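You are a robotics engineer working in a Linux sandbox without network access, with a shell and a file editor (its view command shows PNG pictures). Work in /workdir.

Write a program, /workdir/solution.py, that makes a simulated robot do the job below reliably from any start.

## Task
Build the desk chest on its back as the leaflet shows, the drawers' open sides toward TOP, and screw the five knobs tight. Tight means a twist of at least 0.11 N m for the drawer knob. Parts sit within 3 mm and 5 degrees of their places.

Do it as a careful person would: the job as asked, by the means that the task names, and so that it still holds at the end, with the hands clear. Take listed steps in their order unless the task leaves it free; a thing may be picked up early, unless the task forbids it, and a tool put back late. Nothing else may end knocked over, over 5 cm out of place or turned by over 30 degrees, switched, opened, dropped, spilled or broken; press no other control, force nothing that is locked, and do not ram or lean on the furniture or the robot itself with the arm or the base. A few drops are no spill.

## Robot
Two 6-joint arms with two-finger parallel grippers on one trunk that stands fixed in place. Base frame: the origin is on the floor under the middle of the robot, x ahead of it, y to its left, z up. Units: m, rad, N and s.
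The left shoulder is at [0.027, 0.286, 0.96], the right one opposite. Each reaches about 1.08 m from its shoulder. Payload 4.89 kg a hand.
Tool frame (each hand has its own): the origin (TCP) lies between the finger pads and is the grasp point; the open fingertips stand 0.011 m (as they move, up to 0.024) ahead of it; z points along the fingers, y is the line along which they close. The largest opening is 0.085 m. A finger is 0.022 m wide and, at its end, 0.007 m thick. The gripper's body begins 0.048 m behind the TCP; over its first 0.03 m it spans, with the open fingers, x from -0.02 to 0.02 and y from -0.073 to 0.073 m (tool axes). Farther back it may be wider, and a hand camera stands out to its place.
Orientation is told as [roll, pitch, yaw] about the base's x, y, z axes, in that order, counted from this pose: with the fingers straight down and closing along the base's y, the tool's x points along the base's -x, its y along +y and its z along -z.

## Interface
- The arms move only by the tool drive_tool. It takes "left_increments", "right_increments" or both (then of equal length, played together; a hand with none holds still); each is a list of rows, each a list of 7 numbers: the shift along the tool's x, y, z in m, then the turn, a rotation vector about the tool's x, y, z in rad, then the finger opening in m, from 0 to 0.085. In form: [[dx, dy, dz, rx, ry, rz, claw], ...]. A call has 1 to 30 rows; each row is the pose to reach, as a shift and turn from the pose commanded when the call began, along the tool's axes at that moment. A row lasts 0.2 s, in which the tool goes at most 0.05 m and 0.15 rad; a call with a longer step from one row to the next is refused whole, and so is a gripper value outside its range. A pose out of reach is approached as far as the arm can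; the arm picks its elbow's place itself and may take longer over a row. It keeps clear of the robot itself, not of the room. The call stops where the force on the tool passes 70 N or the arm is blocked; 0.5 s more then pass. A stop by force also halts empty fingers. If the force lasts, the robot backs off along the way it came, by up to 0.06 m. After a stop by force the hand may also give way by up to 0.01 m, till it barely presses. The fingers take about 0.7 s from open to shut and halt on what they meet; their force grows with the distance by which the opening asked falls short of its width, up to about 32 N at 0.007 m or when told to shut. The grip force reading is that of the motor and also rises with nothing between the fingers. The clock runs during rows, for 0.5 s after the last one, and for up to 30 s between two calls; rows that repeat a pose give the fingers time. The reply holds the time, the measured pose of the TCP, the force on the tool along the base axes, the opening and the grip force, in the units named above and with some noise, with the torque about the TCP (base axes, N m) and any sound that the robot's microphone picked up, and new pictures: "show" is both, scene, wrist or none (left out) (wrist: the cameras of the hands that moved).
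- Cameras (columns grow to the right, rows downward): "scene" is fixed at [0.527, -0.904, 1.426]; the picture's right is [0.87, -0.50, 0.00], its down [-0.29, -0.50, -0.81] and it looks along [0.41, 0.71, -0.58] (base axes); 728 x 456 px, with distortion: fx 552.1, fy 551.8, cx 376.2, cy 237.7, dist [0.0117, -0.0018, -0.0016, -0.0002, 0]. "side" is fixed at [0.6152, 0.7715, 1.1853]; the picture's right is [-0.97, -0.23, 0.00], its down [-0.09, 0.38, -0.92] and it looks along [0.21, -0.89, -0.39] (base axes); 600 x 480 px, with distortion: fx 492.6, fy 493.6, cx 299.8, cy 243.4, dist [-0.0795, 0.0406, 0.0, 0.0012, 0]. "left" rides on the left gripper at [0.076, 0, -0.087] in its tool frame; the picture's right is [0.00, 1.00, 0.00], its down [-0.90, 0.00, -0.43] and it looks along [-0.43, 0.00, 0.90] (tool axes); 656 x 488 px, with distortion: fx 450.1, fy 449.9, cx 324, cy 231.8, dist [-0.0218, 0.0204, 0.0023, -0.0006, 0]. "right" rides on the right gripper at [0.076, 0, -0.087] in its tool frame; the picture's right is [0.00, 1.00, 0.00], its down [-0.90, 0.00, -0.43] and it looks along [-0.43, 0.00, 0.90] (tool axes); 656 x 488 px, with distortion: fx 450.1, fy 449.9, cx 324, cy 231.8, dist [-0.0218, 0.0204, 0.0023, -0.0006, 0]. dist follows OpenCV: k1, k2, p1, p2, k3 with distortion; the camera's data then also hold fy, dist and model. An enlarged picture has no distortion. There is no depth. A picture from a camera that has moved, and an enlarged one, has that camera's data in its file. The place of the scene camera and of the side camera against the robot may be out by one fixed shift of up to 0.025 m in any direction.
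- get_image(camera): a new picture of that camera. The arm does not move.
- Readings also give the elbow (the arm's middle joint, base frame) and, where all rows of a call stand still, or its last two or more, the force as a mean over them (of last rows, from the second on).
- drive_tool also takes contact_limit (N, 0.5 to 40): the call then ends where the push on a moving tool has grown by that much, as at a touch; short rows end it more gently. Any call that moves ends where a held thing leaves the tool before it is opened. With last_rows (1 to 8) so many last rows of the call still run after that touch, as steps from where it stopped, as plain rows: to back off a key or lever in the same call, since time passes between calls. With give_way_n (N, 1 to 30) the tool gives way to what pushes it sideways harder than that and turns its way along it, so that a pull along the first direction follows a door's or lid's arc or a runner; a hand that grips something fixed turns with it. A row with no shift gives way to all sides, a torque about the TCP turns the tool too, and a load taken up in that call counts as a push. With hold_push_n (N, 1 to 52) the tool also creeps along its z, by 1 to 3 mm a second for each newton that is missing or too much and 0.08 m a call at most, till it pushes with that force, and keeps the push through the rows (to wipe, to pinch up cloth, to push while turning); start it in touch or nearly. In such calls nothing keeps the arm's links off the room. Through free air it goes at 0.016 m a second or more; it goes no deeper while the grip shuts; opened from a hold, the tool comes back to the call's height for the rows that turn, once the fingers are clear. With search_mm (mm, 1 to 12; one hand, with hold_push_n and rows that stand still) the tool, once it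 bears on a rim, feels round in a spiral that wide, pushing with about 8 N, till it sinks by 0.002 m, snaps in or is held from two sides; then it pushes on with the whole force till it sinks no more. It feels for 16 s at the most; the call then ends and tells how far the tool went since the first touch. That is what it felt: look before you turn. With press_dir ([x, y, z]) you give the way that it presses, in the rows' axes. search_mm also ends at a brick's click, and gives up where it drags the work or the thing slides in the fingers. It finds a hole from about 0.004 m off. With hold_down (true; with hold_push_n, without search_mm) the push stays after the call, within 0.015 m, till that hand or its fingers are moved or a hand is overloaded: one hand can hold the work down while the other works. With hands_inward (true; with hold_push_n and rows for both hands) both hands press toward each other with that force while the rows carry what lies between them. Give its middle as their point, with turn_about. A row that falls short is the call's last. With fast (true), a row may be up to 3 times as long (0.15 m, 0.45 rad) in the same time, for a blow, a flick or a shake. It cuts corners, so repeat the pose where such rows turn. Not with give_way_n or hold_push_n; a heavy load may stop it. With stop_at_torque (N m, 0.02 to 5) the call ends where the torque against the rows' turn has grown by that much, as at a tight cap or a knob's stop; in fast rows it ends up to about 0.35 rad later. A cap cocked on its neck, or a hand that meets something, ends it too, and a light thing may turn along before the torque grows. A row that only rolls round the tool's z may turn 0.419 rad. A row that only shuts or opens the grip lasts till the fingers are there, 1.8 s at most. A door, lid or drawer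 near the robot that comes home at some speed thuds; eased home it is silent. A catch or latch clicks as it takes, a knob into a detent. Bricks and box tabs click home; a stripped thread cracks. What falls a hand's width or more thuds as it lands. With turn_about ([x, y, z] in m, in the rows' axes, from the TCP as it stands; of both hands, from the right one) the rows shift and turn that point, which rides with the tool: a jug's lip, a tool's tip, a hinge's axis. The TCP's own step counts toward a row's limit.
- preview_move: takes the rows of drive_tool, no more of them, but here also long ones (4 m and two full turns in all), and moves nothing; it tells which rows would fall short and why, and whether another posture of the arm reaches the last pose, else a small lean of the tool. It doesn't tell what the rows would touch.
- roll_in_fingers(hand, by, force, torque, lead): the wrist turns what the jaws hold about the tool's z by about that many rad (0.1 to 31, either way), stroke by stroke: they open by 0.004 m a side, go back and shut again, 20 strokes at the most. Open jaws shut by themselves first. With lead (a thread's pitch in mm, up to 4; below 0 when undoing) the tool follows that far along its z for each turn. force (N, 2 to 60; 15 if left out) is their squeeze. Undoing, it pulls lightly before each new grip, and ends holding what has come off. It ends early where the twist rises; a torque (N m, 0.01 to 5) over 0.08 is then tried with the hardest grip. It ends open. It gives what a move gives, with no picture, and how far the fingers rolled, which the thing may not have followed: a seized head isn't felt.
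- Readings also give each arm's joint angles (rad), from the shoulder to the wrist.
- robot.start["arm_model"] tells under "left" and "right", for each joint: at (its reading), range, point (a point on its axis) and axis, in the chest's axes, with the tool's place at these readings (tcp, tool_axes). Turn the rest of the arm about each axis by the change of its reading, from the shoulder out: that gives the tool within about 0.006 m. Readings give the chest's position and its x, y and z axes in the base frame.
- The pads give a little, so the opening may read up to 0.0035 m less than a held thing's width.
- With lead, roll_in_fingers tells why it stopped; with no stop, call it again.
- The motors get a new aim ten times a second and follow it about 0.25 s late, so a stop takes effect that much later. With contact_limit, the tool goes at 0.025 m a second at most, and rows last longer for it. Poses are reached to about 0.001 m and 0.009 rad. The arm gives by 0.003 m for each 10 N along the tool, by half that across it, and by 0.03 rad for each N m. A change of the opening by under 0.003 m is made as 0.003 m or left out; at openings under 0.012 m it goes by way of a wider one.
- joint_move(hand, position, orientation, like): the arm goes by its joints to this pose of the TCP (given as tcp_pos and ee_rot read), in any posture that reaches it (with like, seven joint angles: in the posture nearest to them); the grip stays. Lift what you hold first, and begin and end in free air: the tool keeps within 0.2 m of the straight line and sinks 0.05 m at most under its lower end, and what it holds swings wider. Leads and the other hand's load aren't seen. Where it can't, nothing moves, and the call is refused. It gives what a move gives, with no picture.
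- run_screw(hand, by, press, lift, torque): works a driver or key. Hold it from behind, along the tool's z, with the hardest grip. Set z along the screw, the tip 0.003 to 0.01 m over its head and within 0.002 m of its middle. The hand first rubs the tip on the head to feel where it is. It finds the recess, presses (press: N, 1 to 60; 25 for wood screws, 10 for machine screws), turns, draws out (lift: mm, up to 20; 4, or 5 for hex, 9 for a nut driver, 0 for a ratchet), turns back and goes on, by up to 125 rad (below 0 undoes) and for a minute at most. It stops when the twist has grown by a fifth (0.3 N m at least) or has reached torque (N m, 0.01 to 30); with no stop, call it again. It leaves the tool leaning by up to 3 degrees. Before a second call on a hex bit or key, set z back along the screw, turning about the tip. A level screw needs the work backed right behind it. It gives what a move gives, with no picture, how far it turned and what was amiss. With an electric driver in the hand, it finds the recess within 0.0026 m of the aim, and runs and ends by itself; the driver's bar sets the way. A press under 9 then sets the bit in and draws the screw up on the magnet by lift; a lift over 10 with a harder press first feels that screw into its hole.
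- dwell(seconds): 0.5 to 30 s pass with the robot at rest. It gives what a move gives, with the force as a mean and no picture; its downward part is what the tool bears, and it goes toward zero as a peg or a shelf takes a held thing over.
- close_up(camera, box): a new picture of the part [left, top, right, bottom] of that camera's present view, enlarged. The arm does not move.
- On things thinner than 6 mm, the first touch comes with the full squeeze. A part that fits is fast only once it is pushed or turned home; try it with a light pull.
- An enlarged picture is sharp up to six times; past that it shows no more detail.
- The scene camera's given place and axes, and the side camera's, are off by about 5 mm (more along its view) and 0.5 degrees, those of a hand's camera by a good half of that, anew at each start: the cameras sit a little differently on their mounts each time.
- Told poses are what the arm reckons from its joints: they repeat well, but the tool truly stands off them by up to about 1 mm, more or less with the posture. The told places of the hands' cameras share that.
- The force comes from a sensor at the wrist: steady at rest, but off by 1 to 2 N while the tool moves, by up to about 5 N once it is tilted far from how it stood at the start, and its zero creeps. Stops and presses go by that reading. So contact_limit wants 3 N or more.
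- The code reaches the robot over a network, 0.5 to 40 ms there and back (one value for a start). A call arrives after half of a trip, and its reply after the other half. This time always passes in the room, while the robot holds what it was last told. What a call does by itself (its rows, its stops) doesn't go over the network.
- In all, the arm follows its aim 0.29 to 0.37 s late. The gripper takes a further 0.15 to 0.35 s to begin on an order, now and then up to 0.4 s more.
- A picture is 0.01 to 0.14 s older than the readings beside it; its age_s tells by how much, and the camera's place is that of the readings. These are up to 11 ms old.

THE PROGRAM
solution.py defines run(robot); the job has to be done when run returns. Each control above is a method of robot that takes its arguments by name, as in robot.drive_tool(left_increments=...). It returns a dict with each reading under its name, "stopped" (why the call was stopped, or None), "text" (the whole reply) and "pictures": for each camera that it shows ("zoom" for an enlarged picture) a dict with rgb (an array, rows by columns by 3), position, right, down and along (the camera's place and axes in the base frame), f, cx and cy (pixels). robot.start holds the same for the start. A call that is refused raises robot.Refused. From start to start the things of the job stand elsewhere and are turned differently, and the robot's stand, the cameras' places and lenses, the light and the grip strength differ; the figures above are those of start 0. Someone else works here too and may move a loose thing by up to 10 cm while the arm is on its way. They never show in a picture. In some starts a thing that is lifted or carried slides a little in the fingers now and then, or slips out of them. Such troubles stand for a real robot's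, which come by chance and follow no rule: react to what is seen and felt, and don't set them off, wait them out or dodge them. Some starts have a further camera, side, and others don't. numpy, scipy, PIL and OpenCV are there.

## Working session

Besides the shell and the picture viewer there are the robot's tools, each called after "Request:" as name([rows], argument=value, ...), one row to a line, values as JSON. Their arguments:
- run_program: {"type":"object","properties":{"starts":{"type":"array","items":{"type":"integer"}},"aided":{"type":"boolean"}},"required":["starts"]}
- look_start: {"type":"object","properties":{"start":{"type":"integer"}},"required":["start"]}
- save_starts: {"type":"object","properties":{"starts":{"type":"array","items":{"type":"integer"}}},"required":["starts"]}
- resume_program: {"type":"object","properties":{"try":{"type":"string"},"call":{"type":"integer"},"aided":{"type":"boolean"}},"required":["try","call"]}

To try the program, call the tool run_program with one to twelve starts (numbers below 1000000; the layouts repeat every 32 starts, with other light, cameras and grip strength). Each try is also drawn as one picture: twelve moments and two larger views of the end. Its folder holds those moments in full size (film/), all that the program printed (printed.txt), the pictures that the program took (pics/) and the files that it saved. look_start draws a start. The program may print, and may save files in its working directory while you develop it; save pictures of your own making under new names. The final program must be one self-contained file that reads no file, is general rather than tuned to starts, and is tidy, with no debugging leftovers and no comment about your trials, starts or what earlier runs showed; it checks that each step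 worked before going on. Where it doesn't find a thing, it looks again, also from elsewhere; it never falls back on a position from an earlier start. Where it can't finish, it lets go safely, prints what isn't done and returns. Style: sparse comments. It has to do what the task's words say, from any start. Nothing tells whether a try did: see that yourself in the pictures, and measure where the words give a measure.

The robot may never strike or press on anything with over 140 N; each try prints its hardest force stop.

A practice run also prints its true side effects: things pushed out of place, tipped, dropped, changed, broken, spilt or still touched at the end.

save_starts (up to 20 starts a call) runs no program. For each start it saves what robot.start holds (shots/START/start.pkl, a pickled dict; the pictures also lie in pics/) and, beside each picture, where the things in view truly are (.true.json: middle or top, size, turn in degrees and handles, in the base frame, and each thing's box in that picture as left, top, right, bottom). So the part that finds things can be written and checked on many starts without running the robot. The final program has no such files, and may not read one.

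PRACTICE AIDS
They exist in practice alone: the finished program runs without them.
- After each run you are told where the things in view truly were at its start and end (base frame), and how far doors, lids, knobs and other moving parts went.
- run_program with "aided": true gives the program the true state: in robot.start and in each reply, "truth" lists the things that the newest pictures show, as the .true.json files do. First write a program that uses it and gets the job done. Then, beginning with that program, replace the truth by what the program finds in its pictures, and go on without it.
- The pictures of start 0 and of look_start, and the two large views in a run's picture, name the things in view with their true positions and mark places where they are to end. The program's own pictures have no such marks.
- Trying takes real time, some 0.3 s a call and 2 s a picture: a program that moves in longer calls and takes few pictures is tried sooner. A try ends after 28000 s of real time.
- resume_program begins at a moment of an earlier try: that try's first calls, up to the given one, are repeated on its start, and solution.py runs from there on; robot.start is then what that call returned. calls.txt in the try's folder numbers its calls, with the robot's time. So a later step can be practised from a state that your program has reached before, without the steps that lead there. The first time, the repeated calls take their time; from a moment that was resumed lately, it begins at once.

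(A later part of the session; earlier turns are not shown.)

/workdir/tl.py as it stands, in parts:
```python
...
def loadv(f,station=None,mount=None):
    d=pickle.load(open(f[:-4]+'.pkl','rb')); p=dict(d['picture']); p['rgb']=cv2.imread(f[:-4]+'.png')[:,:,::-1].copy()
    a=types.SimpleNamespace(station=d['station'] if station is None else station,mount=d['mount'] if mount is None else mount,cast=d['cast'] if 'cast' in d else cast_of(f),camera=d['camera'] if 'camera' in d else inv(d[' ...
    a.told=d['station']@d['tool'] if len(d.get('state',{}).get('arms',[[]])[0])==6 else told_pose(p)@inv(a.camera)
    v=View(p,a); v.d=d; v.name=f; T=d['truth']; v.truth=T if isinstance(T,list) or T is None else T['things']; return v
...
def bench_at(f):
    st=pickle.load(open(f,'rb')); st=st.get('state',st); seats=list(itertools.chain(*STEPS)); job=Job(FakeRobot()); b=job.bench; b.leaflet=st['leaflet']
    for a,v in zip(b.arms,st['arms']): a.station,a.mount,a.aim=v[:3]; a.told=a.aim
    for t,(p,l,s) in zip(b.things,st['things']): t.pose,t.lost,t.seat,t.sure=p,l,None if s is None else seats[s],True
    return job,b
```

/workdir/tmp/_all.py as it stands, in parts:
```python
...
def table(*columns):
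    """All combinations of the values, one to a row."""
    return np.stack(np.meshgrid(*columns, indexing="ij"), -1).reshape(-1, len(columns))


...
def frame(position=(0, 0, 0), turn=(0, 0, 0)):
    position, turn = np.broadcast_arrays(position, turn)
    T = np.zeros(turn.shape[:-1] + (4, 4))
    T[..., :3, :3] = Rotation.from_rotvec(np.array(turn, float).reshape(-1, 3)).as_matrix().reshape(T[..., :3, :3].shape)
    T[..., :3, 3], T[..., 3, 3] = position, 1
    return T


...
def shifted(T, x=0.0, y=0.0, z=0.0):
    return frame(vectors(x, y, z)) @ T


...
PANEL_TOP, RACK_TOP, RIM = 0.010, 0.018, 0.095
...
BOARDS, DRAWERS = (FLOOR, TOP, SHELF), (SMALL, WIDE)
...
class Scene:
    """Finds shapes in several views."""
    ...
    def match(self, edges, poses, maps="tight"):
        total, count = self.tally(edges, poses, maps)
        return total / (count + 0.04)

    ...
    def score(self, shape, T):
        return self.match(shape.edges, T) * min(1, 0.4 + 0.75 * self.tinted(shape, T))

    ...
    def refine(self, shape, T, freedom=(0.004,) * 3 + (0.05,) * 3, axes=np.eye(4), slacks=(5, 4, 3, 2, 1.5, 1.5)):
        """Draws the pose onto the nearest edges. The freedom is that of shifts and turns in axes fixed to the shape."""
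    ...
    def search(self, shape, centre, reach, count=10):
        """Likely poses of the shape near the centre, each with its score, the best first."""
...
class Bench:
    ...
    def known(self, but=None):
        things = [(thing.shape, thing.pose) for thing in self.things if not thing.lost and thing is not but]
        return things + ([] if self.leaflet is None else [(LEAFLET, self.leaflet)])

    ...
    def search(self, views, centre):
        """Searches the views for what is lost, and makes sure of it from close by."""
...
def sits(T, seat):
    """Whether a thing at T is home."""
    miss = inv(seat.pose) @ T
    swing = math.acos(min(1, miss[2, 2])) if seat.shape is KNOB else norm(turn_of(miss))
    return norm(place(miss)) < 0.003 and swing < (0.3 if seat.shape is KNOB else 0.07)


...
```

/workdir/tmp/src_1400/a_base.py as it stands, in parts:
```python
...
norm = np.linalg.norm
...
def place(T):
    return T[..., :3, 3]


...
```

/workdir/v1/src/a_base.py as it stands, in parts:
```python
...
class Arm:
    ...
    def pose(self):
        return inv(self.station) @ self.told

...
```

```bash
cd /workdir && cat src/b_shapes.py src/dev.py; cat src/x3.py src/x4.py src/x7.py src/x6.py; ls runs | tail -30
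```

```text
# ---------------------------------------------------------------- the shapes of the things

HALF_TURNS = frame(turn=PI * np.array([0 * X, X, Y, Z]))
SPINS = upright(0 * Z, np.arange(36) * PI / 18)
PANEL_TOP, RACK_TOP, RIM = 0.010, 0.018, 0.095
KNOB_WIDTH, STUD, DRAWER_HEIGHT = 0.023, 0.009, 0.085


def edge_points(a, b, one, other, spacing=0.004):
    """Points along an edge, each with the edge's direction and the normals of its two faces."""
    a, b = np.array(a, float), np.array(b, float)
    count = max(1, round(norm(b - a) / spacing))
    return [(a + (b - a) * (k + 0.5) / count, unit(b - a), one, other) for k in range(count)]


def prism_edges(outline, bottom, top, spacing=0.004):
    """The edges of an upright prism on an anticlockwise outline, without the hollow upright ones."""
    points = vectors(*np.transpose(outline), 0)
    outward = unit(np.cross(np.roll(points, -1, 0) - points, Z))
    edges = []
    for a, b, before, out in zip(points, np.roll(points, -1, 0), np.roll(outward, 1, 0), outward):
        edges += edge_points(a + top * Z, b + top * Z, out, Z, spacing)
        edges += edge_points(a + bottom * Z, b + bottom * Z, out, -Z, spacing)
        if np.cross(before, out)[2] > 0.5:
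            edges += edge_points(a + bottom * Z, a + top * Z, before, out, spacing)
    return edges


def rectangle(length, width):
    return np.array([(-1, -1), (1, -1), (1, 1), (-1, 1)]) * (length / 2, width / 2)


def notches(places, y, mouth, bottom, depth):
    """Corners of notches in a face at y, in anticlockwise order."""
    way = -np.sign(y)
    return [(x + way * dx / 2, y + way * dy) for x in sorted(places, reverse=y > 0)
            for dx, dy in ((-mouth, 0), (-bottom, depth), (bottom, depth), (mouth, 0))]


def tongue(x, thickness, root):
    """Corners of a board's end at x with its dovetail, in anticlockwise order."""
    way = np.sign(x)
    half = [(0, thickness), (0, root), (0.006, root + 0.002)]
    return ([(x + way * dx, -way * dy / 2) for dx, dy in half] + [(x + way * dx, way * dy / 2) for dx, dy in half[::-1]])


def face_points(box, faces=(X, -X, Y, -Y, Z, -Z)):
    """Points on faces of a box, in the form of points on edges."""
    grids = [[[way] if way else np.linspace(-1, 1, 3 + 2 * int(half / 0.03) + 2)[1:-1] for way, half in zip(face, box.half)]
             for face in faces]
    return np.array([(point, face, face, face) for face, grid in zip(faces, grids)
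                     for point in carry(box.pose, table(*grid) * box.half)])


def pale(red, yellow):
    """Like the next two, it takes hues as measured against those of the back panel."""
    return (red > -0.13) & (red < 0.11 + 0.6 * yellow) & (red > 0.4 * yellow - 0.13)


def brown(red, yellow):
    return (red > -0.1) & (red > 0.02 + 0.55 * yellow)


def brass(red, yellow):
    return (yellow > 0.28) & (red < 0.5 * yellow - 0.08)


class Shape:
    """A kind of thing, in a frame at its middle with z up as it stands in the chest."""

    def __init__(self, name, body, edges, turns=(0,), solids=None, guide=0.085, skin=None):
        self.name, self.body, self.guide = name, body, guide
        self.skin = skin or {pale: face_points(body)}
        self.edges, self.turns, self.solids = np.array(edges), HALF_TURNS[list(turns)], solids or [body]
        self.variants = HALF_TURNS[{1: [0, 1, 2, 3], 2: [0, 3], 4: [0]}[len(turns)]]
        self.height = 2 * body.half[2]
        self.core = carry(body.pose, table(*(np.linspace(-1, 1, 2 + int(half / 0.012)) * max(half - 0.004, 0.001)
                                             for half in body.half)))

    def boxes(self, T):
        return [Box(T @ box.pose, box.half) for box in self.solids]


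def prism(name, outline, length, width, height, turns, guide=0.085, tint=pale):
    body = block(length, (-width / 2, width / 2), (-height / 2, height / 2))
    return Shape(name, body, prism_edges(outline, -height / 2, height / 2), turns, None, guide, {tint: face_points(body)})


def board(name, front, back):
    outline = (notches(back, -0.006, 0.011, 0.011, 0.003) + tongue(0.1165, 0.012, 0.008)
               + notches(front, 0.006, 0.011, 0.011, 0.003) + tongue(-0.1165, 0.012, 0.008))
    return prism(name, outline, (-0.1165, 0.1165), 0.012, 0.085, (0, 2))


def drawer(name, length):
    """The front is up and the open side toward -y."""
    x, y, z, front, wall = length / 2, 0.025, DRAWER_HEIGHT / 2, DRAWER_HEIGHT / 2 - 0.010, 0.005
    edges = prism_edges(rectangle(length, 2 * y), -z, z)
    ring = vectors(*rectangle(length, 2 * y).T, front)
    for a, b, out in zip(ring, np.roll(ring, -1, 0), (-Y, X, Y, -X)):
        edges += edge_points(a, b, out, out)
    mouth = [(wall - x, -y, front), (wall - x, -y, wall - z), (x - wall, -y, wall - z), (x - wall, -y, front)]
    for a, b in zip(mouth, mouth[1:]):
        edges += edge_points(a, b, -Y, -Y)
    solids = [block((-x, x), (-y, y), (front, z)), block((-x, x), (y - wall, y), (-z, z)),
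              block((-x, x), (-y, y), (-z, wall - z)), block((-x, wall - x), (-y, y), (-z, z)),
              block((x - wall, x), (-y, y), (-z, z)), block((-0.003, 0.003), (-0.003, 0.003), (z, z + STUD))]
    skin = {brown: face_points(solids[0]), pale: face_points(block((-x, x), (-y, y), (-z, front)), (X, -X, Y, -Y, -Z))}
    return Shape(name, block((-x, x), (-y, y), (-z, z)), edges, solids=solids, skin=skin)


def knob():
    profile = np.array([(3, -11.5), (8.5, -11.5), (8.5, -8), (6, -3), (11.5, -0.5), (11.5, 7.7), (7.9, 11.8), (0, 11.8)]) / 1000
    normals = unit(np.diff(profile, axis=0)[:, ::-1] * (1, -1))
    edges = []
    for k, angle in itertools.product((0, 1, 2, 4, 5, 6), np.arange(0, 2 * PI, PI / 12)):
        spin = np.array([(math.cos(angle), math.sin(angle), 0), Z])
        edges.append((profile[k] @ spin, np.cross(Z, spin[0]), normals[max(k - 1, 0)] @ spin, normals[k] @ spin))
    solids = [block((-0.0105, 0.0105), (-0.0105, 0.0105), (-0.0005, 0.010)),
              block((-0.006, 0.006), (-0.006, 0.006), (-0.0115, 0))]
    return Shape("knob", block(*[(-0.0115, 0.0115)] * 3), edges, solids=solids, guide=STUD,
                 skin={brass: np.array([(point, Z, Z, -Z) for point in table(*[(-0.006, 0, 0.006)] * 2, (-0.007, 0.004))])})


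SLOTS = (-0.069, -0.006, 0.057)
SIDE = prism("side", [(-0.0825, -0.007), *tongue(0.0765, 0.014, 0.007), *notches(SLOTS, 0.007, 0.009, 0.011, 0.0065),
                      (-0.0825, 0.007)], (-0.0825, 0.0765), 0.014, 0.090, (0,), guide=0.005)
FLOOR, TOP, SHELF = board("floor", [0], []), board("top", [], [-0.0405, 0.0405]), board("shelf", [-0.0405, 0.0405], [0])
DIVIDER = prism("divider", rectangle(0.056, 0.010), (-0.028, 0.028), 0.010, 0.085, (0, 1, 2, 3))
FOOT = prism("foot", [*rectangle(0.0194, 0.0274), (-0.0097, 0.004), (-0.0035, 0.005), (-0.0035, -0.005), (-0.0097, -0.004)],
             (-0.010, 0.010), 0.028, 0.085, (0, 1), tint=brown)
SMALL, WIDE, KNOB = drawer("small drawer", 0.070), drawer("wide drawer", 0.110), knob()
LEAFLET = prism("leaflet", rectangle(0.42, 0.002), (-0.21, 0.21), 0.002, 0.297, (0,))
BOARDS, DRAWERS = (FLOOR, TOP, SHELF), (SMALL, WIDE)

BENCH = block((-0.25, 0.45), (-0.65, 0.65), (-0.05, 0))
PANEL = block((-0.0907, 0.0963), (-0.14, 0.14), (0, PANEL_TOP))
STOPS = [block((-0.111, 0.117), (-0.048, 0.048), (0, PANEL_TOP)), block((-0.043, 0.033), (-0.16, 0.16), (0, PANEL_TOP))]
RACK = block((-0.203, 0.14), (0.187, 0.453), (0, RACK_TOP))
FIXTURES = [BENCH, PANEL, *STOPS, RACK]
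CHEST = block((-0.0825, 0.0965), (-0.1375, 0.1375), (0, RIM + KNOB.height))


def likenesses(shape, T):
    """The poses in which the shape looks just as it does at T."""
    return T @ (SPINS if shape is KNOB else shape.turns)


# ---- development only
import pickle, os, time, traceback, base64, random
np.set_printoptions(suppress=True, linewidth=200, precision=4)
_LOG = open('log.txt', 'w')
def L(*a):
    print(*map(short, a), file=_LOG); _LOG.flush()
def short(x):
    if isinstance(x, np.ndarray) and x.shape == (4, 4): return 'T%s%s' % (x[:3, 3].round(4), turn_of(x @ DOWN if x[2, 2] < -0.3 else x).round(2))
    if isinstance(x, Arm): return x.name
    if isinstance(x, (float, np.floating)): return '%.3f' % x
    return str(x)
def diff(A, B):
    D = inv(A) @ B
    return 'd%s%s' % ((place(D) * 1000).round(1), (turn_of(D) * 1000).round().astype(int))
_n, TAG, TRUTH, CALLS, JOB, ALL = [0], ['v'], [None], [0], [None], {}
DROP = {}
RESUME = {}
class Spy:
    def __init__(s, robot):
        s._r = robot; s.start = dict(robot.start); s.Refused = robot.Refused
        if robot.start['time'] > 1: s.start['pictures'] = {k: robot.get_image(camera=k)['pictures'][k] for k in ('left', 'right')}
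    def __getattr__(s, k):
        f = getattr(s._r, k)
        def g(**kw):
            r = f(**kw); CALLS[0] += 1
            if r.get('truth') and r.get('pictures'):
                T = r['truth']; TRUTH[0] = T if isinstance(T, list) else T['things']
            return r
        return g
def nearest(shape, T):
    arm = JOB[0].bench.right if T[1, 3] < 0 else JOB[0].bench.left
    c = carry(arm.station @ T, (0, 0, 0.0045 * (shape in DRAWERS)))
    ts = [t for t in TRUTH[0] or [] if shape.name in t['name']]
    if not ts: return 'truth -'
    t = min(ts, key=lambda t: norm(np.array(t['centre']) - c))
    return 'truth%s y%s t%s' % (((np.array(t['centre']) - c) * 1000).round().astype(int), t['yaw'], t['tilt'])
def state():
    b = JOB[0].bench; seats = list(itertools.chain(*STEPS))
    return dict(arms=[(a.station, a.mount, a.aim, a.claw, a.cast, a.camera) for a in b.arms], leaflet=b.leaflet, parked=b.arms.index(b.parked) if b.parked else None,
                things=[(t.pose, t.lost, seats.index(t.seat) if t.seat else None) for t in b.things],
                loads=[(b.things.index(a.load), a.hold, a.width) if a.load else None for a in b.arms])
def restore(b, st):
    seats = list(itertools.chain(*STEPS))
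    for a, v in zip(b.arms, st['arms']): a.station, a.mount, a.aim, a.claw, a.cast, a.camera = v[:6]; a.read(a.reply)
    b.leaflet = st['leaflet']; b.parked = None if st['parked'] is None else b.arms[st['parked']]
    for t, (pose, lost, seat) in zip(b.things, st['things']): t.pose, t.lost, t.seat = pose, lost, None if seat is None else seats[seat]
def hook(owner, name):
    def deco(f):
        old = owner[name] if isinstance(owner, dict) else getattr(owner, name)
        def new(*a, **k): return f(old, *a, **k)
        owner.__setitem__(name, new) if isinstance(owner, dict) else setattr(owner, name, new)
    return deco
G = globals()
@hook(View, '__init__')
def _(old, self, picture, arm):
    old(self, picture, arm)
    _n[0] += 1
    self.name = name = '%03d_%s_%s' % (_n[0], TAG[0], arm.name[0])
    cv2.imwrite(name + '.png', picture['rgb'][:, :, ::-1])
    pickle.dump(dict(picture={k: v for k, v in picture.items() if k != 'rgb'}, station=arm.station, mount=arm.mount, camera=arm.camera, cast=arm.cast, truth=TRUTH[0], tool=arm.pose, gap=arm.gap, state=state()), open(name + '.pkl', 'wb'))
@hook(Arm, 'drive')
def _(old, self, poses, claw=None, **o):
    try:
        return old(self, poses, claw, **o)
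    finally:
        e = np.r_[self.pose[:3, 3] - poses[-1][:3, 3], turn_of(self.pose @ inv(poses[-1]))] * 1000
        extra = [l for l in self.reply['text'].split('\n') if l.startswith('heard')]
        L('   ', CALLS[0], self.name[0], 't%.0f' % self.reply['time'], len(poses), self.pose, 'e', np.round(e, 1), 'F', np.round(self.force, 1), 'M', np.round(self.moment, 2), 'b%.2f' % (self.wrist_moment @ self.pose[:3, 1]), 'g', '%.4f' % self.gap, 'm%.3f' % self.spare(self.pose), (self.reply['stopped'] or '')[8:75], *extra)
def tagged(owner, name, tag):
    @hook(owner, name)
    def _(old, *a, **k):
        before, TAG[0] = TAG[0], tag
        try: return old(*a, **k)
        finally: TAG[0] = before
for o, n, t in ((Bench, 'locate_station', 'cal'), (Bench, 'survey', 'sur'), (Bench, 'study', 'study'), (Bench, 'review', 'rev'), (Bench, 'search', 'close'),
                (G, 'take', 'take'), (G, 'regard', 'held'), (Bench, 'locate_stud', 'stud'), (G, 'set_on', 'seton'), (Bench, 'confirm', 'home')): tagged(o, n, t)
@hook(Bench, 'check')
def _(old, self, thing, views):
    before, sc = thing.pose, Scene(views, self.known(thing))
    r = old(self, thing, views)
    T = sc.refine(thing.shape, thing.pose) if thing.seat else thing.pose
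    L(' check', views[-1].name, thing.shape.name, 'LOST' if thing.lost else 'seated' if thing.seat else 'ok', 's%.2f' % sc.score(thing.shape, T), 'vis%.2f' % sc.tally(thing.shape.edges, T)[1], diff(before, T), nearest(thing.shape, T))
    return r
@hook(Scene, 'search')
def _(old, self, shape, centre, reach, *a):
    t = time.time(); r = old(self, shape, centre, reach, *a)
    L(' search', self.sights[-1].view.name, shape.name, centre.round(3), [round(float(s), 2) for s, _ in r[:3]], *([r[0][1], nearest(shape, r[0][1])] if r else []), '%.0fs' % (time.time() - t))
    return r
@hook(Scene, 'open_side')
def _(old, *a):
    r = old(*a); L(' votes', r); return r
@hook(Bench, 'survey')
def _(old, self):
    old(self); L('SURVEY lost:', [t.shape.name for t in self.lost()])
@hook(Planner, 'best')
def _(old, self, aside=False):
    t = time.time(); p = old(self, aside)
    def desc(g): return '%s w%.0f tip%s tilt%.2f' % (g.arm.name[0], g.width * 1000, np.round(carry(g.hold, (0, 0, fingertip(g.width))) * 1000).astype(int), np.arccos(min(1, -g.tool[2, 2])))
    L('PLAN', self.shape.name, self.thing.pose, 'aside' * aside, *(['NONE'] if p is None else ['%.2f' % p.cost, desc(p.take), '->', p.seat.name if p.seat else short(p.put.pose)]))
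    return p
@hook(G, 'close_on')
def _(old, arm, thing, grip, T):
    L(' last look', diff(grip.tool, T)); return old(arm, thing, grip, T)
@hook(G, 'regard')
def _(old, bench, arm):
    before = arm.hold; ALL['m'] = []; r = old(bench, arm); m = ALL.pop('m'); s, T, sc = max(m, key=lambda p: p[0])
    L(' regard', _n[0], r, 's%.2f/%.2f' % (m[0][0], s), diff(before, inv(T) @ sc.sights[0].view.tool), 'TAKEN' * (arm.hold is not before), nearest(arm.load.shape, arm.pose @ inv(arm.hold)))
    return r
@hook(Scene, 'match')
def _(old, self, edges, poses, *a):
    r = old(self, edges, poses, *a)
    if 'm' in ALL and poses.ndim == 2: ALL['m'].append((r, poses, self))
    return r
@hook(Bench, 'locate_stud')
def _(old, self, arm, seat):
    n = _n[0]; r = old(self, arm, seat); L(' stud', _n[0] - n, None if r is None else ((r - place(seat.pose))[:2] * 1000).round(1)); return r
@hook(G, 'find_lane')
def _(old, bench, thing):
    t = time.time(); r = old(bench, thing); L(' LANE', *(['NONE'] if r is None else [len(r), r[0], r[-1]]), '%.0fs' % (time.time() - t)); return r
@hook(G, 'press_home')
def _(old, *a):
    L(' PRESS'); return old(*a)
@hook(G, 'enter')
def _(old, *a):
    r = old(*a)
    if not r: L(' enter failed')
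    return r
@hook(G, 'screw')
def _(old, *a):
    t = a[0].reply['time']; r = old(*a); L(' screw', r, '%.0fs' % (a[0].reply['time'] - t), a[3], a[4]); return r
@hook(Job, 'advance')
def _(old, self):
    self.bench.left.rest(1)
    pickle.dump(state(), open('state_%d.pkl' % CALLS[0], 'wb'))
    L('ADVANCE call', CALLS[0], 'open', len(self.open_seats()))
    try: return old(self)
    except Trouble as e:
        L('TROUBLE', e); ALL['troubles'] = ALL.get('troubles', 0) + 1
        if ALL['troubles'] > DROP.get('most', 8): raise RuntimeError('too many troubles')
        raise
@hook(Arm, 'travel')
def _(old, self, end, boxes, **o):
    if self.load and random.random() < DROP.get(self.load.shape.name, 0) and not getattr(self.load, 'dropped', False):
        self.load.dropped = True
        path = self.route(self.goal, end, boxes, carry(inv(self.hold), self.load.shape.core), self.width)
        k = random.randrange(len(path)); rows = [self.goal]
        for T in path[:k + 1]: rows.extend(between(rows[-1], T, 0.048, 0.14))
        more = list(rows)
        for T in path[k + 1:k + 3]: more.extend(between(more[-1], T, 0.048, 0.14))
        more = more[:len(rows) + 1]
        self.drive(more[1:], claw=[0] * (len(more) - 3) + [min(OPEN, self.width + 0.008)] * 2 if len(more) > 3 else min(OPEN, self.width + 0.008))
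        L('FORCED DROP', self.load.shape.name, k, len(path), self.pose @ inv(self.hold))
        self.lose_load()
    return old(self, end, boxes, **o)
@hook(Job, '__init__')
def _(old, self, robot):
    old(self, robot); JOB[0] = self
@hook(Job, 'get_bearings')
def _(old, self):
    key = round(self.bench.left.reply['time'], 1)
    if key > 1:
        restore(self.bench, pickle.loads(base64.b64decode(min(RESUME.items(), key=lambda kv: abs(kv[0] - key))[1])))
        ALL.get('resumed', lambda job: None)(self)
    else:
        old(self); L('BEARINGS', self.bench.left.station, self.bench.right.station, self.bench.leaflet)
@hook(G, 'run')
def _(old, robot):
    robot = Spy(robot)
    try: old(robot); L('END', [s.name for s in JOB[0].open_seats()])
    except Exception as e:
        L('CRASH', traceback.format_exc()[-900:]); print('CRASH', repr(e))
DROP['most'] = 10
DROP.update({k: 0.25 for k in ('side', 'floor', 'top', 'shelf', 'divider', 'foot')}, most=99)
@hook(Job, 'advance')
def _(old, self):
    n = len(self.open_seats())
    ALL['same'] = ALL.get('same', 0) + 1 if n >= ALL.get('few', 99) else 0
    ALL['few'] = min(n, ALL.get('few', 99))
    if n <= 10 or ALL['same'] > 7: raise RuntimeError('enough %d' % n)
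    return old(self)
@hook(Bench, 'review')
def _(old, self, centre):
    ALL['rev'] = ALL.get('rev', 0) + 1 if ALL.get('revn') == ALL.get('few') else 0
    ALL['revn'] = ALL.get('few')
    if ALL['rev'] > 9: raise RuntimeError('enough reviews')
    return old(self, centre)
DROP.update({'small drawer': 0.5, 'wide drawer': 0.5, 'knob': 0.4}, most=30)
DROP.update(most=8)
@hook(Job, 'advance')
def _(old, self):
    n = len(self.open_seats()); ALL['adv'] = ALL.get('adv', 0) + 1
    if n < ALL.setdefault('first', n) or ALL['adv'] > 8: raise RuntimeError('enough %d' % n)
    return old(self)
def _resumed(job):
    for t in job.bench.things:
        if t.shape is SIDE and t.pose[0, 3] > 0.2: t.lost = True; t.pose = frame((0, 0.12, 0.05)); job.bench.find_lost()
ALL['resumed'] = _resumed
052_start19
052_start20
052_start21
052_start22
052_start23
052_start24
052_start25
052_start26
052_start27
053_start17
053_start24
053_start25
053_start27
054_start16
054_start17
054_start24
054_start27
054_start56
055_start120
055_start142
055_start160
055_start164
055_start165
055_start48
055_start49
055_start50
055_start52
055_start54
055_start55
055_start88
```

```bash
cd /workdir && sed -n 1,172p src/a_base.py | grep -n "def \|^[A-Z]" | head -50; cat > tmp/hv.py <<'EOF'
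from tl import *
def cases(pat):
    for log in sorted(glob.glob(f'runs/{pat}/log.txt')):
        d=os.path.dirname(log)
        for l in open(log):
            m=re.match(r' check (\d+)_home_(.) (\S+) (\S+) s(\S+) .*',l)
            if m:
                n=int(m[1]); fs=[f for k in (n-1,n) for f in glob.glob(f'{d}/{k:03d}_home_*.png')]
                yield d,fs,m[3],l.strip()
def setup(fs,name):
    views=[loadv(f) for f in fs]
    job,b=bench_at(fs[-1][:-4]+'.pkl')
    v=views[-1]
    c=[t for t in b.things if t.seat and t.shape.name==name]
    thing=min(c,key=lambda t: norm(np.cross(place(t.pose)*(1,1,0)+RIM*Z-v.eye,v.pose[:3,2])))
    return views,b,thing
if __name__=='__main__':
    import collections
    print(collections.Counter((d[5:8],n) for d,fs,n,l in cases('05[0-5]*')))
EOF
PYTHONPATH=.:$PYTHONPATH python3 tmp/hv.py; grep -h "check.*home" runs/055_start160/log.txt | head -20
```

```text
3:All work is planned in the frame of the station: origin on the bench under the middle of the back
5:Poses are 4 x 4 matrices; most functions also take stacks of them.
19:PI = math.pi
20:X, Y, Z = np.eye(3)
21:DOWN = np.diag([-1.0, 1.0, -1.0, 1.0])
22:OPEN = 0.085
37:def vectors(*parts):
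41:def table(*columns):
46:def unit(v):
50:def frame(position=(0, 0, 0), turn=(0, 0, 0)):
58:def upright(position, yaw=0.0):
62:def tool(position, yaw=0.0, pitch=0.0, roll=0.0):
67:def turn_of(T):
71:def place(T):
75:def shifted(T, x=0.0, y=0.0, z=0.0):
79:def carry(T, points):
84:def wrap(angle):
88:def yaw_of(T):
93:def between(start, end, step, swing, turns=0):
104:Box = namedtuple("Box", "pose half")
107:def block(x, y, z):
112:def corners(box):
116:def clearance(centres, radii, boxes, far=0.06):
131:def headroom(centres, radii, boxes, margin, step=0.005, most=0.3):
141:def ray_hits(box, eye, rays):
149:def level_grid(centre, reach, step):
155:def fingertip(gap):
160:def hand_balls(gap, slack=0.0):
Counter({('050', 'knob'): 60, ('055', 'knob'): 50, ('051', 'knob'): 39, ('050', 'divider'): 36, ('055', 'divider'): 32, ('051', 'divider'): 30, ('054', 'knob'): 25, ('050', 'side'): 24, ('050', 'foot'): 24, ('055', 'side'): 22, ('051', 'side'): 20, ('051', 'foot'): 20, ('055', 'foot'): 20, ('054', 'divider'): 15, ('055', 'top'): 14, ('050', 'top'): 13, ('050', 'floor'): 12, ('050', 'shelf'): 12, ('055', 'floor'): 12, ('055', 'shelf'): 11, ('051', 'floor'): 10, ('051', 'top'): 10, ('051', 'shelf'): 10, ('054', 'side'): 10, ('054', 'foot'): 10, ('054', 'floor'): 5, ('054', 'top'): 5, ('054', 'shelf'): 5})
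 check 036_home_r side seated s0.69 vis0.47 d[-0.3  0.1 -0.4][ 2  0 -4] truth[0 1 1] y-90.0 t0
 check 046_home_l side seated s0.66 vis0.43 d[-0.   0.3 -0.5][-10  -1   3] truth[ 0  1 -1] y90.0 t180
 check 061_home_r floor seated s0.70 vis0.51 d[ 1.2 -0.5  1.4][-6  5 -9] truth[ 0  0 -2] y-90.0 t0
 check 071_home_l top seated s0.63 vis0.47 d[ 0.4 -0.6 -0.2][-2  1 -3] truth[-1 -1  0] y-90.0 t0
 check 080_home_l shelf seated s0.70 vis0.46 d[-0.7 -1.1 -1. ][-1 -1  0] truth[-1  1  1] y-90.0 t0
 check 090_home_r divider seated s0.65 vis0.27 d[ 0.8 -0.1 -0.4][6 0 7] truth[0 1 0] y-90.0 t0
 check 100_home_l divider seated s0.55 vis0.26 d[-0.4 -0.2 -0.1][-3 -6 -4] truth[1 0 0] y-90.0 t0
 check 110_home_r divider seated s0.65 vis0.27 d[ 0.2  0.5 -0.2][5 7 0] truth[ 0 -1  0] y-90.0 t0
 check 121_home_r foot seated s0.61 vis0.32 d[-0.8  0.8  0.6][ -3   6 -22] truth[ 2  0 -1] y-90.0 t0
 check 131_home_l foot seated s0.49 vis0.31 d[-1.2 -0.7 -1.3][-10  12   4] truth[ 2  1 23] y-90.0 t2
 check 210_home_r knob seated s0.64 vis0.60 d[-0.7 -1.4  0.6][-1  0  0] truth[-140 -271  -96] y155.0 t0
 check 220_home_r knob seated s0.58 vis0.60 d[ 0.1 -0.3  0.7][-3  1  0] truth[-141 -149  -96] y155.0 t0
 check 230_home_r knob seated s0.60 vis0.60 d[-0.1 -0.6  0.2][-8 -3  0] truth[0 0 0] y-176.0 t0
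 check 240_home_r knob seated s0.63 vis0.60 d[-0.2 -0.4  0.7][-5  6  0] truth[ 0 81  0] y-176.0 t0
 check 250_home_r knob seated s0.62 vis0.60 d[ 0.6 -0.5  0.5][-6  3  0] truth[  0 163   0] y-176.0 t0
```

```bash
cd /workdir && cat > tmp/hv2.py <<'EOF'
from tmp.hv import *
def stuck(seat):
    shape=seat.shape
    rise,tilt=table(np.arange(0,shape.guide*0.75,0.002), np.arange(-15,16)*0.02 if shape in BOARDS else 0).T
    return shifted(seat.pose@frame(turn=tilt[:,None]*Y), z=rise+abs(tilt)*shape.body.half[0]),rise,tilt
out=[]
for d,fs,n,l in cases(sys.argv[1]):
    if n in('knob','side'): continue
    views,b,thing=setup(fs,n)
    sc=Scene(views,b.known(thing)); seat=thing.seat; sh=seat.shape
    P,rise,tilt=stuck(seat)
    P=np.concatenate([shifted(P,*s) for s in [(0,0)]])
    s=sc.match(sh.edges[::2],P,'tight')
    far=(rise+abs(tilt)*2*sh.body.half[0])>0.005
    k=np.argmax(s*far); k0=np.argmax(s*~far)
    T0=sc.refine(sh,seat.pose); T1=sc.refine(sh,P[k])
    s0,s1=sc.score(sh,T0),sc.score(sh,T1)
    tz=re.search(r'truth\[(.*)\]',l); tz=tz[1] if tz else '-'
    print(d[5:],fs[-1][-14:-4],n,'coarse %.2f %.2f'%(s[k0],s[k]),'r%.0f t%.2f'%(rise[k]*1000,tilt[k]),'fine %.2f %.2f'%(s0,s1),'sits',sits(T0,seat),sits(T1,seat),'truth',tz,flush=True)
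EOF
(PYTHONPATH=.:$PYTHONPATH python3 tmp/hv2.py '055*' > tmp/hv_a.txt &  PYTHONPATH=.:$PYTHONPATH python3 tmp/hv2.py '05[014]*' > tmp/hv_b.txt; wait) ; cat tmp/hv_a.txt tmp/hv_b.txt | awk '{d=$6-$5; e=$11-$10; if (d>-0.1 || ($14=="False" && e>-0.1) || $10<0.5) print}' | cut -c1-150; wc -l tmp/hv_?.txt
```

```text
055_start120 058_home_l floor coarse 0.28 0.59 r6 t0.18 fine 0.34 0.58 sits False False truth -2 10 24
055_start120 060_home_l floor coarse 0.31 0.58 r2 t0.20 fine 0.34 0.58 sits True False truth -1 11 23
055_start120 137_home_l top coarse 0.19 0.25 r62 t-0.30 fine 0.19 0.25 sits True False truth -74  -7 -24
055_start120 139_home_l top coarse 0.18 0.24 r56 t-0.30 fine 0.20 0.24 sits True False truth -74  -7 -24
055_start120 141_home_l top coarse 0.17 0.24 r60 t-0.30 fine 0.20 0.24 sits True False truth -74  -7 -24
055_start160 131_home_l foot coarse 0.48 0.68 r22 t0.00 fine 0.49 0.69 sits True False truth  2  1 23
055_start164 131_home_l foot coarse 0.50 0.67 r12 t0.00 fine 0.50 0.66 sits True False truth  1  0 13
055_start165 100_home_l divider coarse 0.52 0.37 r60 t0.00 fine 0.50 0.40 sits True False truth 1 0 0
055_start165 110_home_r foot coarse 0.54 0.60 r8 t0.00 fine 0.55 0.70 sits True False truth  2 -1  9
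055_start48 100_home_l divider coarse 0.40 0.31 r16 t0.00 fine 0.49 0.34 sits True False truth  0  0 -1
055_start49 110_home_r foot coarse 0.43 0.34 r6 t0.00 fine 0.58 0.34 sits True False truth  1 -1  0
055_start49 120_home_l foot coarse 0.45 0.36 r8 t0.00 fine 0.63 0.42 sits True False truth 0 0 0
055_start52 100_home_l divider coarse 0.55 0.35 r18 t0.00 fine 0.49 0.32 sits True False truth 1 0 2
055_start54 118_home_r foot coarse 0.43 0.33 r18 t0.00 fine 0.56 0.37 sits True False truth 1 0 1
050_start101 095_home_l divider coarse 0.54 0.34 r12 t0.00 fine 0.48 0.35 sits True False truth 0 0 0
050_start101 104_home_r foot coarse 0.47 0.38 r6 t0.00 fine 0.58 0.39 sits True False truth  1  0 -2
050_start102 054_home_l floor coarse 0.29 0.59 r2 t0.14 fine 0.34 0.59 sits True False truth -1  7 15
050_start102 073_home_l top coarse 0.59 0.51 r2 t0.02 fine 0.62 0.62 sits True True truth  0  0 -1
050_start103 095_home_l divider coarse 0.56 0.35 r16 t0.00 fine 0.49 0.35 sits True False truth -1  1 -1
050_start108 104_home_r foot coarse 0.45 0.37 r6 t0.00 fine 0.61 0.38 sits True False truth  1 -1 -2
050_start96 389_home_r foot coarse 0.60 0.43 r6 t0.00 fine 0.59 0.54 sits True False truth  2 -2  0
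050_start98 119_home_l foot coarse 0.52 0.43 r12 t0.00 fine 0.61 0.43 sits True False truth 2 1 0
050_start99 114_home_r foot coarse 0.55 0.38 r6 t0.00 fine 0.59 0.54 sits True False truth 1 1 0
050_start99 123_home_l foot coarse 0.59 0.54 r6 t0.00 fine 0.62 0.62 sits True False truth  1  0 -1
051_start128 123_home_r foot coarse 0.58 0.41 r6 t0.00 fine 0.60 0.55 sits True False truth  2  0 -1
051_start129 151_home_r foot coarse 0.54 0.35 r6 t0.00 fine 0.57 0.53 sits True False truth  2 -1 -1
051_start131 110_home_r foot coarse 0.48 0.41 r12 t0.00 fine 0.64 0.41 sits True False truth 0 0 0
051_start133 100_home_l divider coarse 0.51 0.34 r12 t0.00 fine 0.46 0.35 sits True False truth 1 1 0
051_start134 100_home_l divider coarse 0.54 0.34 r18 t0.00 fine 0.49 0.31 sits True False truth  2  0 -1
051_start141 110_home_r foot coarse 0.56 0.43 r6 t0.00 fine 0.60 0.59 sits True False truth  1  0 -2
054_start16 100_home_l divider coarse 0.58 0.29 r10 t0.00 fine 0.49 0.26 sits True False truth 1 0 0
054_start17 084_home_l divider coarse 0.58 0.36 r16 t0.00 fine 0.49 0.35 sits True False truth 0 0 0
054_start24 053_home_l floor coarse 0.70 0.61 r2 t0.02 fine 0.73 0.72 sits True True truth  1 -1  1
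054_start56 062_home_l top coarse 0.61 0.55 r2 t0.02 fine 0.63 0.62 sits True True truth  0  0 -1
   89 tmp/hv_a.txt
  217 tmp/hv_b.txt
  306 total
```

```bash
cd /workdir && grep -n "PLAN\|TROUBLE\|regard\|check\|PRESS\|enter" runs/055_start120/log.txt | sed -n 8,60p | cut -c1-190; grep -h "check.*_rev_.*seated" runs/05*/log.txt | awk '{print $3,$5,$6}' | sort | uniq -c | sort -k3 | head -12
```

```text
74: check 040_home_l side seated s0.70 vis0.47 d[ 1.1  0.7 -0.5][-1 15 -2] truth[-1  0  1] y-90.0 t0
79: check 042_study_l side ok s0.65 vis0.48 d[-0.  -0.1 -0.3][2 2 2] truth[0 1 0] y90.0 t180
80:PLAN side T[-0.1095  0.4201  0.0493][-0.   -0.    3.14]  0.63 l w14 tip[-3  0  9] tilt0.00 -> left side
88: regard 45 False s0.44/0.58 d[ 1.4 -0.3 -6.8][  0 -12   0] TAKEN truth[-1  0  0] y90.0 t179
94: regard 47 True s0.56/0.57 d[-0.6 -0.2 -0. ][0 1 0] TAKEN truth[-2  0  1] y90.0 t180
101: check 049_home_l side seated s0.70 vis0.47 d[-0.6  0.2  0.3][-2 -1 -3] truth[0 1 1] y90.0 t180
106: check 051_study_l floor ok s0.70 vis0.44 d[-0.1 -0.1 -0. ][-10  -1   2] truth[-1  1  1] y-90.0 t0
107:PLAN floor T[0.0111 0.3199 0.0465][-0.01 -0.01  1.57]  1.56 l w12 tip[0 0 8] tilt0.39 -> floor
115: regard 54 True s0.61/0.61 d[ 0.7  0.1 -0.6][0 1 1] TAKEN truth[0 0 0] y-90.0 t0
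125: regard 56 True s0.59/0.60 d[-0.1 -0.  -0.2][ -1 -14   0] TAKEN truth[0 0 0] y-90.0 t1
134: check 058_home_l floor ok s0.34 vis0.50 d[ 1.5 -2.7  0.7][-31  -2  -3] truth[-2 10 24] y-90.0 t11
135: PRESS
141: check 060_home_l floor seated s0.34 vis0.50 d[ 1.3 -2.2 -0.2][-14 -12  -2] truth[-1 11 23] y-90.0 t12
146: check 062_study_l top ok s0.68 vis0.41 d[0.1 0.1 0.6][-14   5  -4] truth[0 1 1] y-90.0 t0
147:PLAN top T[0.0609 0.3201 0.0471][-0.02 -0.01  1.57]  0.94 l w12 tip[0 0 8] tilt0.02 -> top
157:TROUBLE a top slipped out of the fingers
171: check 070_rev_l top ok s0.67 vis0.29 d[0.1 0.2 0.1][ 0  1 -1] truth[0 1 2] y-65.0 t45
172: check 070_rev_l divider ok s0.40 vis0.40 d[-2.4  0.1 -0.6][35  1  0] truth[1 5 2] y-90.0 t7
173: check 070_rev_l divider ok s0.58 vis0.38 d[-1.9 -0.2 -0.4][ 1 11 14] truth[0 1 0] y-89.0 t0
174: check 070_rev_l divider LOST s0.24 vis0.29 d[0. 0. 0.][0 0 0] truth[-5 -4  3] y-90.0 t10
175: check 070_rev_l foot ok s0.61 vis0.32 d[-1.  -0.  -1.1][-6  1 12] truth[0 1 2] y-90.0 t0
176: check 070_rev_l foot ok s0.58 vis0.14 d[-0.8  0.9 -1.5][ 2 -2 -4] truth[0 0 2] y-90.0 t0
177: check 070_rev_l knob ok s0.70 vis0.61 d[ 0.7 -2.1 -5. ][    0     0 -1681] truth[0 1 0] y-135.0 t0
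178: check 070_rev_l knob ok s0.67 vis0.37 d[-0.   0.6  1.1][  0   0 115] truth[-44 192  -2] y-135.0 t0
179: check 070_rev_l knob ok s0.68 vis0.46 d[ 0.1 -0.2  0.5][ -1   0 473] truth[-24 121  -1] y-135.0 t0
190: check 080_study_l top ok s0.73 vis0.57 d[ 0.1 -0.5 -0.3][0 3 0] truth[0 1 1] y-65.0 t45
191:PLAN top T[-0.0085  0.3116  0.0512][-0.5  -0.77  1.88]  2.05 l w12 tip[  0   0 -17] tilt0.79 -> top
193:TROUBLE a top is no longer where it was
207: check 088_rev_l top ok s0.70 vis0.68 d[-0.1  0.3  0.1][2 0 1] truth[0 1 0] y-69.0 t90
208: check 088_rev_l shelf ok s0.70 vis0.43 d[-0.1  0.4 -0.3][ 1  0 -2] truth[0 1 1] y-90.0 t0
209: check 088_rev_l divider LOST s0.34 vis0.40 d[0. 0. 0.][0 0 0] truth[1 5 2] y-90.0 t7
210: check 088_rev_l divider ok s0.57 vis0.40 d[0.6 0.3 0.5][ -1 -10  -5] truth[0 1 0] y-89.0 t0
211: check 088_rev_l foot ok s0.65 vis0.40 d[0.3 0.1 1.2][  2   2 -23] truth[0 1 1] y-90.0 t0
212: check 088_rev_l foot ok s0.63 vis0.40 d[ 0.3 -0.   1.6][16  3 27] truth[0 0 1] y-90.0 t0
223: check 098_study_l top ok s0.68 vis0.68 d[ 0.  -0.4 -0.1][5 0 2] truth[-1  1  0] y-69.0 t90
224:PLAN top T[0.012  0.3215 0.0245][-1.02 -1.48  1.47]  NONE
244: check 105_rev_l top ok s0.74 vis0.65 d[-0.   0.1  0.2][-12  -1   0] truth[0 1 0] y1.0 t90
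245: check 105_rev_l foot ok s0.62 vis0.23 d[0.1 0.  0. ][ -7   3 -16] truth[0 0 1] y-90.0 t0
250: check 111_study_l top ok s0.74 vis0.62 d[-0.2  0.2  0.1][1 2 0] truth[0 1 0] y1.0 t90
251:PLAN top T[-0.0431  0.5027  0.0063][-0.01  2.22 -2.21]  NONE
271: check 118_rev_l top ok s0.70 vis0.67 d[ 0.2 -0.3  0.1][-4 -1  0] truth[0 1 0] y1.0 t90
272: check 118_rev_l foot ok s0.66 vis0.32 d[-0.3  0.2  0.4][-1  1  4] truth[0 0 0] y-90.0 t0
277: check 124_study_l top ok s0.73 vis0.67 d[-0.4  0.1  0. ][-4  0  3] truth[0 1 0] y1.0 t90
278:PLAN top T[-0.2304  0.5117  0.006 ][-1.57 -0.01  0.01]  5.12 l w12 tip[-60   0 -17] tilt1.57 -> top
279:PLAN top T[-0.2304  0.5117  0.006 ][-1.57 -0.01  0.01]  5.24 l w12 tip[-60   0   9] tilt1.57 -> top
280:PLAN top T[-0.2304  0.5117  0.006 ][-1.57 -0.01  0.01]  5.43 l w12 tip[-40   0  17] tilt1.57 -> top
288: regard 127 False s0.47/0.53 d[-0.9 -0.1 -0.2][ 0 50  1] TAKEN truth[0 0 0] y90.0 t177
299: regard 129 False s0.39/0.54 d[-2.   0.   0.1][  0 107   0] TAKEN truth[0 0 1] y90.0 t174
316: regard 131 False s0.39/0.53 d[-3.  -0.1 -0. ][ 0 98  0] TAKEN truth[0 1 0] y90.0 t173
330: regard 133 False s0.52/0.52 d[-0.1 -0.1  0.4][ 0 25  0] TAKEN truth[0 1 0] y89.0 t175
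344: regard 135 True s0.55/0.55 d[ 0.  -0.   0.1][ 0 16  0] TAKEN truth[0 1 0] y89.0 t175
353: check 137_home_l top LOST s0.16 vis0.47 d[0. 0. 0.][0 0 0] truth[-74  -7 -24] y86.0 t103
354: PRESS
```

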